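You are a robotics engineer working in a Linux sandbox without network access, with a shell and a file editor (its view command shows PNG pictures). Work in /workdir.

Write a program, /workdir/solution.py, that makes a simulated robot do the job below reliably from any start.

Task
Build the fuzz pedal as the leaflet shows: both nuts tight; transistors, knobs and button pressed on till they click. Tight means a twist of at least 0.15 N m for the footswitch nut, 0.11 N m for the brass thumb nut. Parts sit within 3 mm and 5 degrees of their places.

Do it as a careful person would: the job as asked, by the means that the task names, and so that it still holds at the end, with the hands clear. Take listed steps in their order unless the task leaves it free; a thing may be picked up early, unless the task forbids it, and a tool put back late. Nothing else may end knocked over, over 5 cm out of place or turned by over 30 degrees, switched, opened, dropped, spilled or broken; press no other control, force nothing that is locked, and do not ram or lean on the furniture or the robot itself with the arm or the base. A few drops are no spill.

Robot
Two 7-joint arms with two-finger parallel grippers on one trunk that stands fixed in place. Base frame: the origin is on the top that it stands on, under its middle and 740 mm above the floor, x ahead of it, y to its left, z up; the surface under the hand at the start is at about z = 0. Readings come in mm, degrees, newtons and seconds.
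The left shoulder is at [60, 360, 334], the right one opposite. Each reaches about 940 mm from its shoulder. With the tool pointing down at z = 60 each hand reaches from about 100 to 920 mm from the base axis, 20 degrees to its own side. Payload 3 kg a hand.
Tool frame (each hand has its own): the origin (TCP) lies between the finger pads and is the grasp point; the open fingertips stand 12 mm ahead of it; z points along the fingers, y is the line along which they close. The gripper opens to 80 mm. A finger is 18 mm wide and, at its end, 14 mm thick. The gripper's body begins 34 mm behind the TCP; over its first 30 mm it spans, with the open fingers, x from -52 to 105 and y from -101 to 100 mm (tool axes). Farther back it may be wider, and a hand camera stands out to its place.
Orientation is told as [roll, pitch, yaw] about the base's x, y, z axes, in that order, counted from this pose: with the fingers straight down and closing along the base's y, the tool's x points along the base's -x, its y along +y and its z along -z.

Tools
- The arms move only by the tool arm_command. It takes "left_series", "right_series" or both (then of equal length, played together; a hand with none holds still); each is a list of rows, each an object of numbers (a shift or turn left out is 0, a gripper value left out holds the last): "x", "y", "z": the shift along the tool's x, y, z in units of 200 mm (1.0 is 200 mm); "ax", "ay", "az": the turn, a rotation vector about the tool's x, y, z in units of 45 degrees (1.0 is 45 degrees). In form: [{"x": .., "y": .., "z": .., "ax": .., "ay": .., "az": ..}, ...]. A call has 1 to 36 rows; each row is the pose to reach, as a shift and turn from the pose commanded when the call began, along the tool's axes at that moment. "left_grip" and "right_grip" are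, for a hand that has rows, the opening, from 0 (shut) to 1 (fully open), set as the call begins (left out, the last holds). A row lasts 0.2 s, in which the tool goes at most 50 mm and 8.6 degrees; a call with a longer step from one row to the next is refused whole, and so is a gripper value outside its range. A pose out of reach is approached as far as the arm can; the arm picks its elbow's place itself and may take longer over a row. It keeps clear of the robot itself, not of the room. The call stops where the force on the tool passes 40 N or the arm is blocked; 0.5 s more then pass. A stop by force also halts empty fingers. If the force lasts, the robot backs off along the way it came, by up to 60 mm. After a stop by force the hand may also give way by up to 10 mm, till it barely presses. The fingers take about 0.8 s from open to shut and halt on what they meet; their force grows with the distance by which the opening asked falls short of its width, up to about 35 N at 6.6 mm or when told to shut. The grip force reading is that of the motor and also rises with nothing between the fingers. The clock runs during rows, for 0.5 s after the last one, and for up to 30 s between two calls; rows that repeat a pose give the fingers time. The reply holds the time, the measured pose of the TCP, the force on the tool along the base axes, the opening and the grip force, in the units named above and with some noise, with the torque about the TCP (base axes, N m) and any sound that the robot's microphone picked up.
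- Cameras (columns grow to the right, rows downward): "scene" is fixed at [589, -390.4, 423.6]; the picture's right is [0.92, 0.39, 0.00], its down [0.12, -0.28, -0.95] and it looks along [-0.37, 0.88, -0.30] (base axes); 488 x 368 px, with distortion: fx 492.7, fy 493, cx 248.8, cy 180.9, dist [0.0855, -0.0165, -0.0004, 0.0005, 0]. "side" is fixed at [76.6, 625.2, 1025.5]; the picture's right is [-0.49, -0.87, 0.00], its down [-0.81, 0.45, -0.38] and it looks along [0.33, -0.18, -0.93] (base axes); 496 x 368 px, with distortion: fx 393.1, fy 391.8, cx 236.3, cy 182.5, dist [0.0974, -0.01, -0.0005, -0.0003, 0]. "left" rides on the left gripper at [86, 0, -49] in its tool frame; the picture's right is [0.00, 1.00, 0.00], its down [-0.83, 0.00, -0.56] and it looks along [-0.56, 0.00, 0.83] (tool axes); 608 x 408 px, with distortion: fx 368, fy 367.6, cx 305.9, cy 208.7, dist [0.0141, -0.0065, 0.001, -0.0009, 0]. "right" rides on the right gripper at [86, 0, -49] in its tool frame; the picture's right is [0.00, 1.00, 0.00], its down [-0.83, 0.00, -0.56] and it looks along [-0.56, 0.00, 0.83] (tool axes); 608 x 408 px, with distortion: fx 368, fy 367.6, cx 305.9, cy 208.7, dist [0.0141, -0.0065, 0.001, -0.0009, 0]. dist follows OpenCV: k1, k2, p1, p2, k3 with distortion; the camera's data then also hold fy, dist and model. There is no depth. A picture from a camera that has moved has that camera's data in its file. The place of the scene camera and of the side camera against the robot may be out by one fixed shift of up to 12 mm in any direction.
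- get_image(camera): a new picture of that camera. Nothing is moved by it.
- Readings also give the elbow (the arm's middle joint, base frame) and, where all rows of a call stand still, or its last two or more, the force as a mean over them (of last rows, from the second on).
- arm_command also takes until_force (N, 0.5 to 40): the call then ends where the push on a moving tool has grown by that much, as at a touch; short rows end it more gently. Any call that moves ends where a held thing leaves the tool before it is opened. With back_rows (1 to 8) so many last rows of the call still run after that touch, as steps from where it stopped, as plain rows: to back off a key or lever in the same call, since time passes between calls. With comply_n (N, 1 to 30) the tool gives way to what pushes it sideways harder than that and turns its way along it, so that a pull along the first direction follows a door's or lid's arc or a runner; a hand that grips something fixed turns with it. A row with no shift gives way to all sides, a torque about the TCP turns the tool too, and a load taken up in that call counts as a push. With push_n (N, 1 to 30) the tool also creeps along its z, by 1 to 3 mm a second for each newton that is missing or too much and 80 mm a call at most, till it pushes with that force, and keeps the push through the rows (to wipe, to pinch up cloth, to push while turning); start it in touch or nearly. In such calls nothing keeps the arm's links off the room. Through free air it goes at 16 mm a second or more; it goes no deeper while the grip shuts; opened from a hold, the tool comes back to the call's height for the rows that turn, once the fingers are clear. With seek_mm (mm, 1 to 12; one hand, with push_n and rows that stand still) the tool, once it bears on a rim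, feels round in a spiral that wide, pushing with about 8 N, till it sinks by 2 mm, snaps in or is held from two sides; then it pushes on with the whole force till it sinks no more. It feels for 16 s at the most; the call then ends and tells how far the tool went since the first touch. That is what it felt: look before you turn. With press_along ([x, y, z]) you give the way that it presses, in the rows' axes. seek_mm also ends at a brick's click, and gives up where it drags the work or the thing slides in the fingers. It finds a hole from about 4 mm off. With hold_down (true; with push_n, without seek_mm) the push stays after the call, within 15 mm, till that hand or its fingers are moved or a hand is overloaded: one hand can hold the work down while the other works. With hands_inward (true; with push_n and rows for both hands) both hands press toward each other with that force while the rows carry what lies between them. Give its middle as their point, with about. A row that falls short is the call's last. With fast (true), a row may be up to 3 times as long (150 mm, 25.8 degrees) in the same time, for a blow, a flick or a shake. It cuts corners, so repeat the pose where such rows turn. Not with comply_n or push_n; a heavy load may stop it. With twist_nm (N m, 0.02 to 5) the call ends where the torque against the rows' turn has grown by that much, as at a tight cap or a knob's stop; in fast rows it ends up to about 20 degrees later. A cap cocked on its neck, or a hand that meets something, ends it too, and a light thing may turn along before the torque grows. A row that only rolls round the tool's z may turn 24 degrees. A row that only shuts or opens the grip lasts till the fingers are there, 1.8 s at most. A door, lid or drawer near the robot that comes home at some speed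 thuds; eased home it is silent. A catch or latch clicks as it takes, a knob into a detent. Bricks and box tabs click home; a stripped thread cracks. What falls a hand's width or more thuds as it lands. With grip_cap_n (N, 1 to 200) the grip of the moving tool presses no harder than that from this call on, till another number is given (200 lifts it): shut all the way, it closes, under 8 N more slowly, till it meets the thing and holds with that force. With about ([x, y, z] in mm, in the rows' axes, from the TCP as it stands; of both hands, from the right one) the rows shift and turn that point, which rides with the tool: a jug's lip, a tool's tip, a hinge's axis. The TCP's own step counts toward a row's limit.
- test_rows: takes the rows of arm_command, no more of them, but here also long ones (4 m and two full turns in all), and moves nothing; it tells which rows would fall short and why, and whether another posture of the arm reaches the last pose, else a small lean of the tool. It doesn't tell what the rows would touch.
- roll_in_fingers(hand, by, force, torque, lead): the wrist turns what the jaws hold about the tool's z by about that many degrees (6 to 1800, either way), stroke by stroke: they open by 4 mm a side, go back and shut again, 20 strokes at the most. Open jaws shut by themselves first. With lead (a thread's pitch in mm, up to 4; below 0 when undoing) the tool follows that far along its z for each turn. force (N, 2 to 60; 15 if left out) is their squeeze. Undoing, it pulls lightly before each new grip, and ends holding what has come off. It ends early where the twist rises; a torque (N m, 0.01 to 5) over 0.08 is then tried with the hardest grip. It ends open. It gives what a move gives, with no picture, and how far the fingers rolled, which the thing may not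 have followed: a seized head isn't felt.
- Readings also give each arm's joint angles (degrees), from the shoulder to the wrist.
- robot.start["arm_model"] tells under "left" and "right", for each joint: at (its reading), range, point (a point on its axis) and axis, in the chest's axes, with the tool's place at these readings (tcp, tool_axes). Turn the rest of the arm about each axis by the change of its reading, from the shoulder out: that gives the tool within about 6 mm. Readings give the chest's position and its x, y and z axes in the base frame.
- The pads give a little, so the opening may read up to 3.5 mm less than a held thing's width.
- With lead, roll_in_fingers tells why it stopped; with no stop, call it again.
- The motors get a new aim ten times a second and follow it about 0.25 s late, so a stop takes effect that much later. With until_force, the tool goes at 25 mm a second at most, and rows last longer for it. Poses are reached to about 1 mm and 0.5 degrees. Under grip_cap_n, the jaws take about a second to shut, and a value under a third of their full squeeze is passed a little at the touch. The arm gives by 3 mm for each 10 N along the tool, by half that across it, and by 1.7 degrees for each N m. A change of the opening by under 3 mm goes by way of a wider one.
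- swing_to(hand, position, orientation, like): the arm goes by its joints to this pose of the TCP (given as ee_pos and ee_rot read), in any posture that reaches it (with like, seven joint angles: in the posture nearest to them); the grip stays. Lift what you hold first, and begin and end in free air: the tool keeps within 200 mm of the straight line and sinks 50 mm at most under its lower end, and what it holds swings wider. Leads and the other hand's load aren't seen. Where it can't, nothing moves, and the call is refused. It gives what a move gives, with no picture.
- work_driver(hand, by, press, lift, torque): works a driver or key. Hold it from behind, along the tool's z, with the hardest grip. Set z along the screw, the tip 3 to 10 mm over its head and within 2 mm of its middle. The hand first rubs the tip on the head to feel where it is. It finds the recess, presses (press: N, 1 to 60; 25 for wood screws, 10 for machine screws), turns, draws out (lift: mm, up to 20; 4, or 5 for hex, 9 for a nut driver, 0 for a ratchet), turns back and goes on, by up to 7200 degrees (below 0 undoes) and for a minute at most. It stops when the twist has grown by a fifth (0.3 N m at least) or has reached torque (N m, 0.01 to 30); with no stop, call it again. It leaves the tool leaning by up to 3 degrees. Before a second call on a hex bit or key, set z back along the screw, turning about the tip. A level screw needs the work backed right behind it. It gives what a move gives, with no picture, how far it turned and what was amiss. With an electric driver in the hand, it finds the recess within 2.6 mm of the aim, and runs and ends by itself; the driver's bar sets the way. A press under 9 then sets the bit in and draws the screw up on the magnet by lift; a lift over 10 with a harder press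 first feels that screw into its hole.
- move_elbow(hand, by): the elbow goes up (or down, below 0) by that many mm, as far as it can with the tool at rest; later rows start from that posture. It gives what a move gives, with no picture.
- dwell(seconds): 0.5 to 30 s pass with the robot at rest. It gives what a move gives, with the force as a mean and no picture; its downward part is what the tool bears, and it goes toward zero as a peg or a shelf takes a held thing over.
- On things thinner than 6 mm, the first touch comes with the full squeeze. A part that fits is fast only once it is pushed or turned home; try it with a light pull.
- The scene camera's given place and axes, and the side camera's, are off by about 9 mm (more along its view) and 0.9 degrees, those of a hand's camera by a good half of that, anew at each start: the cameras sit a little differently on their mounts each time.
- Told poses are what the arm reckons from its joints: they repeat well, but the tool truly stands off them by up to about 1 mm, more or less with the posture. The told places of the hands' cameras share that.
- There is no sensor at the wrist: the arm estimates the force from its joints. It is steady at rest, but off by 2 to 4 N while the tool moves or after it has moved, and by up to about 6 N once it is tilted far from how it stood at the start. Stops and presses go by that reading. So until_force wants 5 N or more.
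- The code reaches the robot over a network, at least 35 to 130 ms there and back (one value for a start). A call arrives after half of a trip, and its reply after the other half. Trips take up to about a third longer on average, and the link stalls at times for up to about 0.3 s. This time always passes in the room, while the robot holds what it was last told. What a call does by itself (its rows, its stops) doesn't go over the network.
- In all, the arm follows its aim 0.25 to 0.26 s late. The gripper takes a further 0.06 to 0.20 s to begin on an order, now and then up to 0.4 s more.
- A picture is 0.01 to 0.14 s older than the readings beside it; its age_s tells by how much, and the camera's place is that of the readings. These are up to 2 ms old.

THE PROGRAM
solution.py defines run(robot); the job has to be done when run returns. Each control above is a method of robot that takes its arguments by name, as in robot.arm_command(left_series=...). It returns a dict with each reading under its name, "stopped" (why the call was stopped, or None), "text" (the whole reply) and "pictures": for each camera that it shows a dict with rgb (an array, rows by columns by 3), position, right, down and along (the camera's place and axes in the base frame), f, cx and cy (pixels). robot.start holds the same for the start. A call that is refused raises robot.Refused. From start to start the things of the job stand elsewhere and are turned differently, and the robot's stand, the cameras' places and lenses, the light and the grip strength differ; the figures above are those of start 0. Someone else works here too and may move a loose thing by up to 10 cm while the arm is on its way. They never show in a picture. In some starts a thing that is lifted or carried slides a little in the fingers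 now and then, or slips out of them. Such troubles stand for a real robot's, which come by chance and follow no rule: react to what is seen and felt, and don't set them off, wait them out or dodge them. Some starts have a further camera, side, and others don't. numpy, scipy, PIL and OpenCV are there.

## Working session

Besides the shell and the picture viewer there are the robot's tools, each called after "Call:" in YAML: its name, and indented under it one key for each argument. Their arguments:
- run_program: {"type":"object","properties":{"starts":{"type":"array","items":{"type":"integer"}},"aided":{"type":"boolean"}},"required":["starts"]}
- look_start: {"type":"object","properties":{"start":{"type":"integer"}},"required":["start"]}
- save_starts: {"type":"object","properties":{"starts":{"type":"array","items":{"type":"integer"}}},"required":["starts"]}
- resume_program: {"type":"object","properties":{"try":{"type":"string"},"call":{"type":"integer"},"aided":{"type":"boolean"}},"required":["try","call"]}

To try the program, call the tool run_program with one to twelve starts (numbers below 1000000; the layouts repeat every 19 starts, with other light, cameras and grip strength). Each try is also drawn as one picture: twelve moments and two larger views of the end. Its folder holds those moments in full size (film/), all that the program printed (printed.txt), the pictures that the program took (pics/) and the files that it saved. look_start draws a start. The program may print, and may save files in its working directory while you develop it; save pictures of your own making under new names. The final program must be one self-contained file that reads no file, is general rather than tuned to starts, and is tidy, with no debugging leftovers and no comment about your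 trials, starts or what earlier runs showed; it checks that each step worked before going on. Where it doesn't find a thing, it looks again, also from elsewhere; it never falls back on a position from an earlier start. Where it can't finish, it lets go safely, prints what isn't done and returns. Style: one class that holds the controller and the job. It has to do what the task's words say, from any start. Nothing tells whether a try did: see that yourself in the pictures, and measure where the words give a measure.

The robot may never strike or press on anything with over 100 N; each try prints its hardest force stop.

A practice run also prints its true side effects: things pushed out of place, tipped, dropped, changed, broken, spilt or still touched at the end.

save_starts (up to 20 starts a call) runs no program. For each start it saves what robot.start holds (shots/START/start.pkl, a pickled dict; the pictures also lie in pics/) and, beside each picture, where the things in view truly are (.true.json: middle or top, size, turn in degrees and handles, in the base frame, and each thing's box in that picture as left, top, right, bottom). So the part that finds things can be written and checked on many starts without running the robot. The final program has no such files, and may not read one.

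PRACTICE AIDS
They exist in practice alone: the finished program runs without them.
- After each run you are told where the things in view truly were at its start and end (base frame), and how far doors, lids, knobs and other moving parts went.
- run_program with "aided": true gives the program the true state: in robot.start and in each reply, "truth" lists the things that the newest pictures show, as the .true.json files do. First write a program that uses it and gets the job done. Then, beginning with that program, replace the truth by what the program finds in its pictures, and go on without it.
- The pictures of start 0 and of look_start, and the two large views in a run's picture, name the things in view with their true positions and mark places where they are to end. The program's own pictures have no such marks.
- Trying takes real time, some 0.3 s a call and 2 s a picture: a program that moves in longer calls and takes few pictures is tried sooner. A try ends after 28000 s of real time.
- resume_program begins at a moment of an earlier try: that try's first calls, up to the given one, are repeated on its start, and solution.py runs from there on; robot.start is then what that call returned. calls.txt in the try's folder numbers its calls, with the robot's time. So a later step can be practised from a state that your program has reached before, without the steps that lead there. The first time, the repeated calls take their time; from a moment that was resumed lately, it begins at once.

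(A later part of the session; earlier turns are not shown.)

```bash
        """Look for lost parts: round where they were, all over the table, and at last as if no part were known.

        A nut that is lost on its thread may have turned the pedal, which is then looked for as well.
        """
        kind = self.todo[0].kind
        if kind in TIGHT and self.base.pose is not None and any(thing.kind == kind for thing in self.missing()):
            self.lose(self.base)
        for radius, turn, afresh in ((135, 0, False), (np.inf, 15, False), (np.inf, 30, True)):
            if not self.missing():
                return
            for thing in self.things:
                if afresh and thing.kind in HOLDS and thing.pose is not None:
                    self.lose(thing)
            spots = np.unique(np.vstack([self.table_spots(thing.near, radius) for thing in self.missing()]), axis=0)
            views = self.survey(spots, turn)
            self.detect(self.missing() + self.strangers(), views, spots)
        if self.missing():
            raise RuntimeError(f'the {self.missing()[0].kind} is nowhere to be seen')

    # ---------------------------------------------------------------- measuring

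    def calibration_poses(self, arm, thing, wanted):
        """Three tool poses for each of the wanted views of a thing."""
        middle = carry(thing.pose, np.array([0, 0, 25.0 if thing.kind in LARGE else 10.0]))
        return [self.aimed(arm, middle, spot, yaw + turn, lean) for yaw, lean, spot in wanted for turn in (-25, 0, 25)]

    def align(self, things, views):
        """Fit each thing in each view by itself, then shift the camera till the views agree; False if they do not."""
        arm, camera, known, guides = views[0].arm, views[0].arm.camera, [thing.pose for thing in things], {}
        for number, thing in enumerate(things):
            for view in (view for view in views if len(self.outline(view, thing)[0]) > 120):
                self.search(view, thing, 28, (-4, 0, 4), DEPTH_ERRORS)
                share, count = self.fit([thing], [view], (8, 8, 8, 0.7, 0.7, 3), reaches=(10, 6, 4, 2.5, 1.5))
                if share > 0.65 and count > 120:
                    guides[number, id(view)] = inverse(view.tool @ camera) @ thing.pose
                thing.pose = known[number]
        tools = {id(view): view.tool for view in views}
        sides = [[tools[key][:3, 1] for each, key in guides if each == number] for number in range(len(things))]
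        if not any(len(each) >= 4 and length(np.mean(each, 0)) < 0.85 for each in sides):
            return False
        self.fit(things, views, (20, 20, 0, 0, 0, 5), (8, 8, 8, 1, 1, 1), (160, 60, 20, 12), guides)
        errors = [length(offset(things[number].pose, tools[key] @ arm.camera @ guide)[:3])
                  for (number, key), guide in guides.items()]
        if np.median(errors) < 3:
            return True
        arm.camera = camera
        for thing, pose in zip(things, known):
            thing.pose = pose
        return False

    def calibrate(self, arm, earlier=()):
        """Find how the camera sits on the hand, from earlier views and from new ones all round a large part."""
        def merit(thing):
            options = self.options(arm, self.calibration_poses(arm, thing, CALIBRATION_VIEWS))
            return len({each[1] // 3 for each in options}) + 2 * (thing.kind == 'cover') + 2 * (thing.kind in LARGE)

        things = [thing for thing in self.known() if thing.kind in SYMMETRY]
        views = [view for view in earlier if view.arm is arm]
        for target in sorted(things, key=merit, reverse=True)[:3]:
            wanted = list(CALIBRATION_VIEWS)
            while wanted and (number := self.go(arm, self.calibration_poses(arm, target, wanted))) is not None:
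                wanted.pop(number // 3)
                views.append(self.look(arm))
            if views and self.align(things, views):
                arm.calibrated, arm.misses = True, 0
                return

    @staticmethod
    def guesses(thing):
        """The poses in which a thing may rest; a round one that was lost may be tipped otherwise than it seemed."""
        if thing.near is None or thing.misfits or thing.kind in SYMMETRY:
            return [thing.pose]
        up = attitude(thing.pose)
        ground = thing.pose @ inverse(resting(thing.kind, up))
        return ([ground @ resting(thing.kind, end) for end in (BOTH if thing.kind in BLIND_HOLES else [up or 1])]
                + [ground @ frame(yaw=turn) @ resting(thing.kind, 0) for turn in range(-90, 90, 30)])

    def locate(self, thing, views, radius=0.0):
        """Measure a thing in close views, of which the last counts most; a setback if it is not within the radius."""
        if thing.seat is not None:
            thing.pose = frame(z=thing.seat[2, 3] - thing.pose[2, 3]) @ thing.pose
        arm, fits = views[0].arm, []
        for pose, reach in [(thing.pose, 0.0)] + [(pose, radius) for pose in self.guesses(thing) if radius]:
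            thing.pose = pose
            if reach:
                self.search(views[-1], thing, reach)
            share, count = self.fit([thing], views, self.sliding(thing, 3, 0.5, 3), reaches=(5, 3, 2, 1.5, 1.5))
            fits.append(((share - 0.3) * count, share if count >= 20 else 0.0, thing.pose))
        _, share, thing.pose = max(fits, key=lambda each: each[0])
        if len(views) > 1 and len(self.outline(views[-1], thing)[0]) >= 40:
            share, _ = self.fit([thing], views[-1:], self.sliding(thing, 1.5, 0.1, 1), reaches=(6, 4, 2.5, 1.5, 1.5))
        if share < 0.38:
            arm.misses += 1
            self.lose(thing)
            raise RuntimeError(f'the {thing.kind} is not where it was')
        if len(views) > 1:
            arm.misses = 0
        self.put(thing, thing.pose)

    def swivel(self, view, thing, axis):
        """Measure a thing again that may have turned about an upright axis; gives the share of its edges found."""
        turns = np.arange(-45, 46, 1.5)
        poses = [turned(thing.pose, axis, turn) for turn in turns]
        merits = [self.match(view, thing, pose, tolerance=1)[0] for pose in poses] - np.abs(turns) / 500
        thing.pose = poses[merits.argmax()]
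        return self.fit([thing], [view], self.sliding(thing, 2, 0, 3), reaches=(5, 3, 2, 1.5, 1.5))[0]

    def vantage(self, arm, posture, thing):
        """Of the postures beside this one, the one from which the thing shows best, with no load hanging over it."""
        tool, view = self.links(arm, posture)[0, 7], self.blank(arm)
        shifts = np.array([(-back, aside, 0) for back in (0, 35, 70, 105, -60) for aside in (0, -55, 55, -110, 110)])
        poses = np.array([frame(*carry(frame(yaw=heading(tool)), shift)) @ tool for shift in shifts])
        postures, reached = self.follow(arm, np.tile(posture, (len(poses), 1)), poses)
        usable = reached & (np.abs(postures - posture).max(1) < 0.6) & (self.arm_gap(arm, postures) > 15)
        merits = usable * (1 - length(shifts * (1, 1.5, 0) + (35, 0, 0)) / 400)
        outskirts = np.add(SHAPES[thing.kind][0][3:5], 12)
        for number in np.flatnonzero(merits):
            view.tool = poses[number]
            over = arm.load and (np.abs((inverse(thing.pose) @ view.tool)[:2, 3]) < outskirts).all()
            merits[number] *= len(self.outline(view, thing, step=3)[0]) * (0.6 if over else 1)
        return postures[merits.argmax()] if merits.any() else posture

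    def check_grip(self, arm, view):
        """A setback if the held part has slid or turned in the fingers, so that it is put down and taken afresh."""
        thing, known = arm.load, view.tool @ arm.load.grip
        thing.pose, fits, may_swivel = known, [], thing.kind == 'board'
        before, _ = self.fit([thing], [view], (0.3, 0.3, 0.3, 0, 0, 0), reaches=(2, 1.5))
        slides = np.array([(x, 0, z) for x in np.arange(-3, 3.1, 0.5) for z in np.arange(-1, 10, 0.5)])
        shifts, pinch = slides @ view.tool[:3, :3].T, np.abs(thing.grip[1, :3])
        for turn in (0, -3, 3) if may_swivel else (0,):
            for tilt in (0, -4, 4) if thing.kind in SYMMETRY else (0,):
                pose = view.tool @ frame(yaw=turn, pitch=tilt) @ thing.grip
                merits = self.match(view, thing, pose, shifts) - length(slides * (0.03, 0, 0.01))
                thing.pose = frame(*shifts[merits.argmax()]) @ pose
                share, count = self.fit([thing], [view], np.r_[0.6 - 0.4 * pinch, 3 * pinch + (0, 0, 2 * may_swivel)])
                fits.append((share - 0.01 * abs(tilt) if count > 20 else 0.0, thing.pose))
        share, thing.pose = max(fits, key=lambda each: each[0])
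        points, pixels, normals = self.outline(view, thing)
        moved = length(carry(thing.pose, points) - carry(known, points)).max(initial=0)
        shown = np.abs(((pixels - self.project(view, carry(known, points))) * normals).sum(1)).max(initial=0)
        if share > max(before + 0.15, 0.4) and moved > 2.2 and shown > 5 and self.whim < 3:
            thing.slide = moved
            raise RuntimeError(f'the {thing.kind} has slid in the fingers')

E
```

```text
(no output)
```

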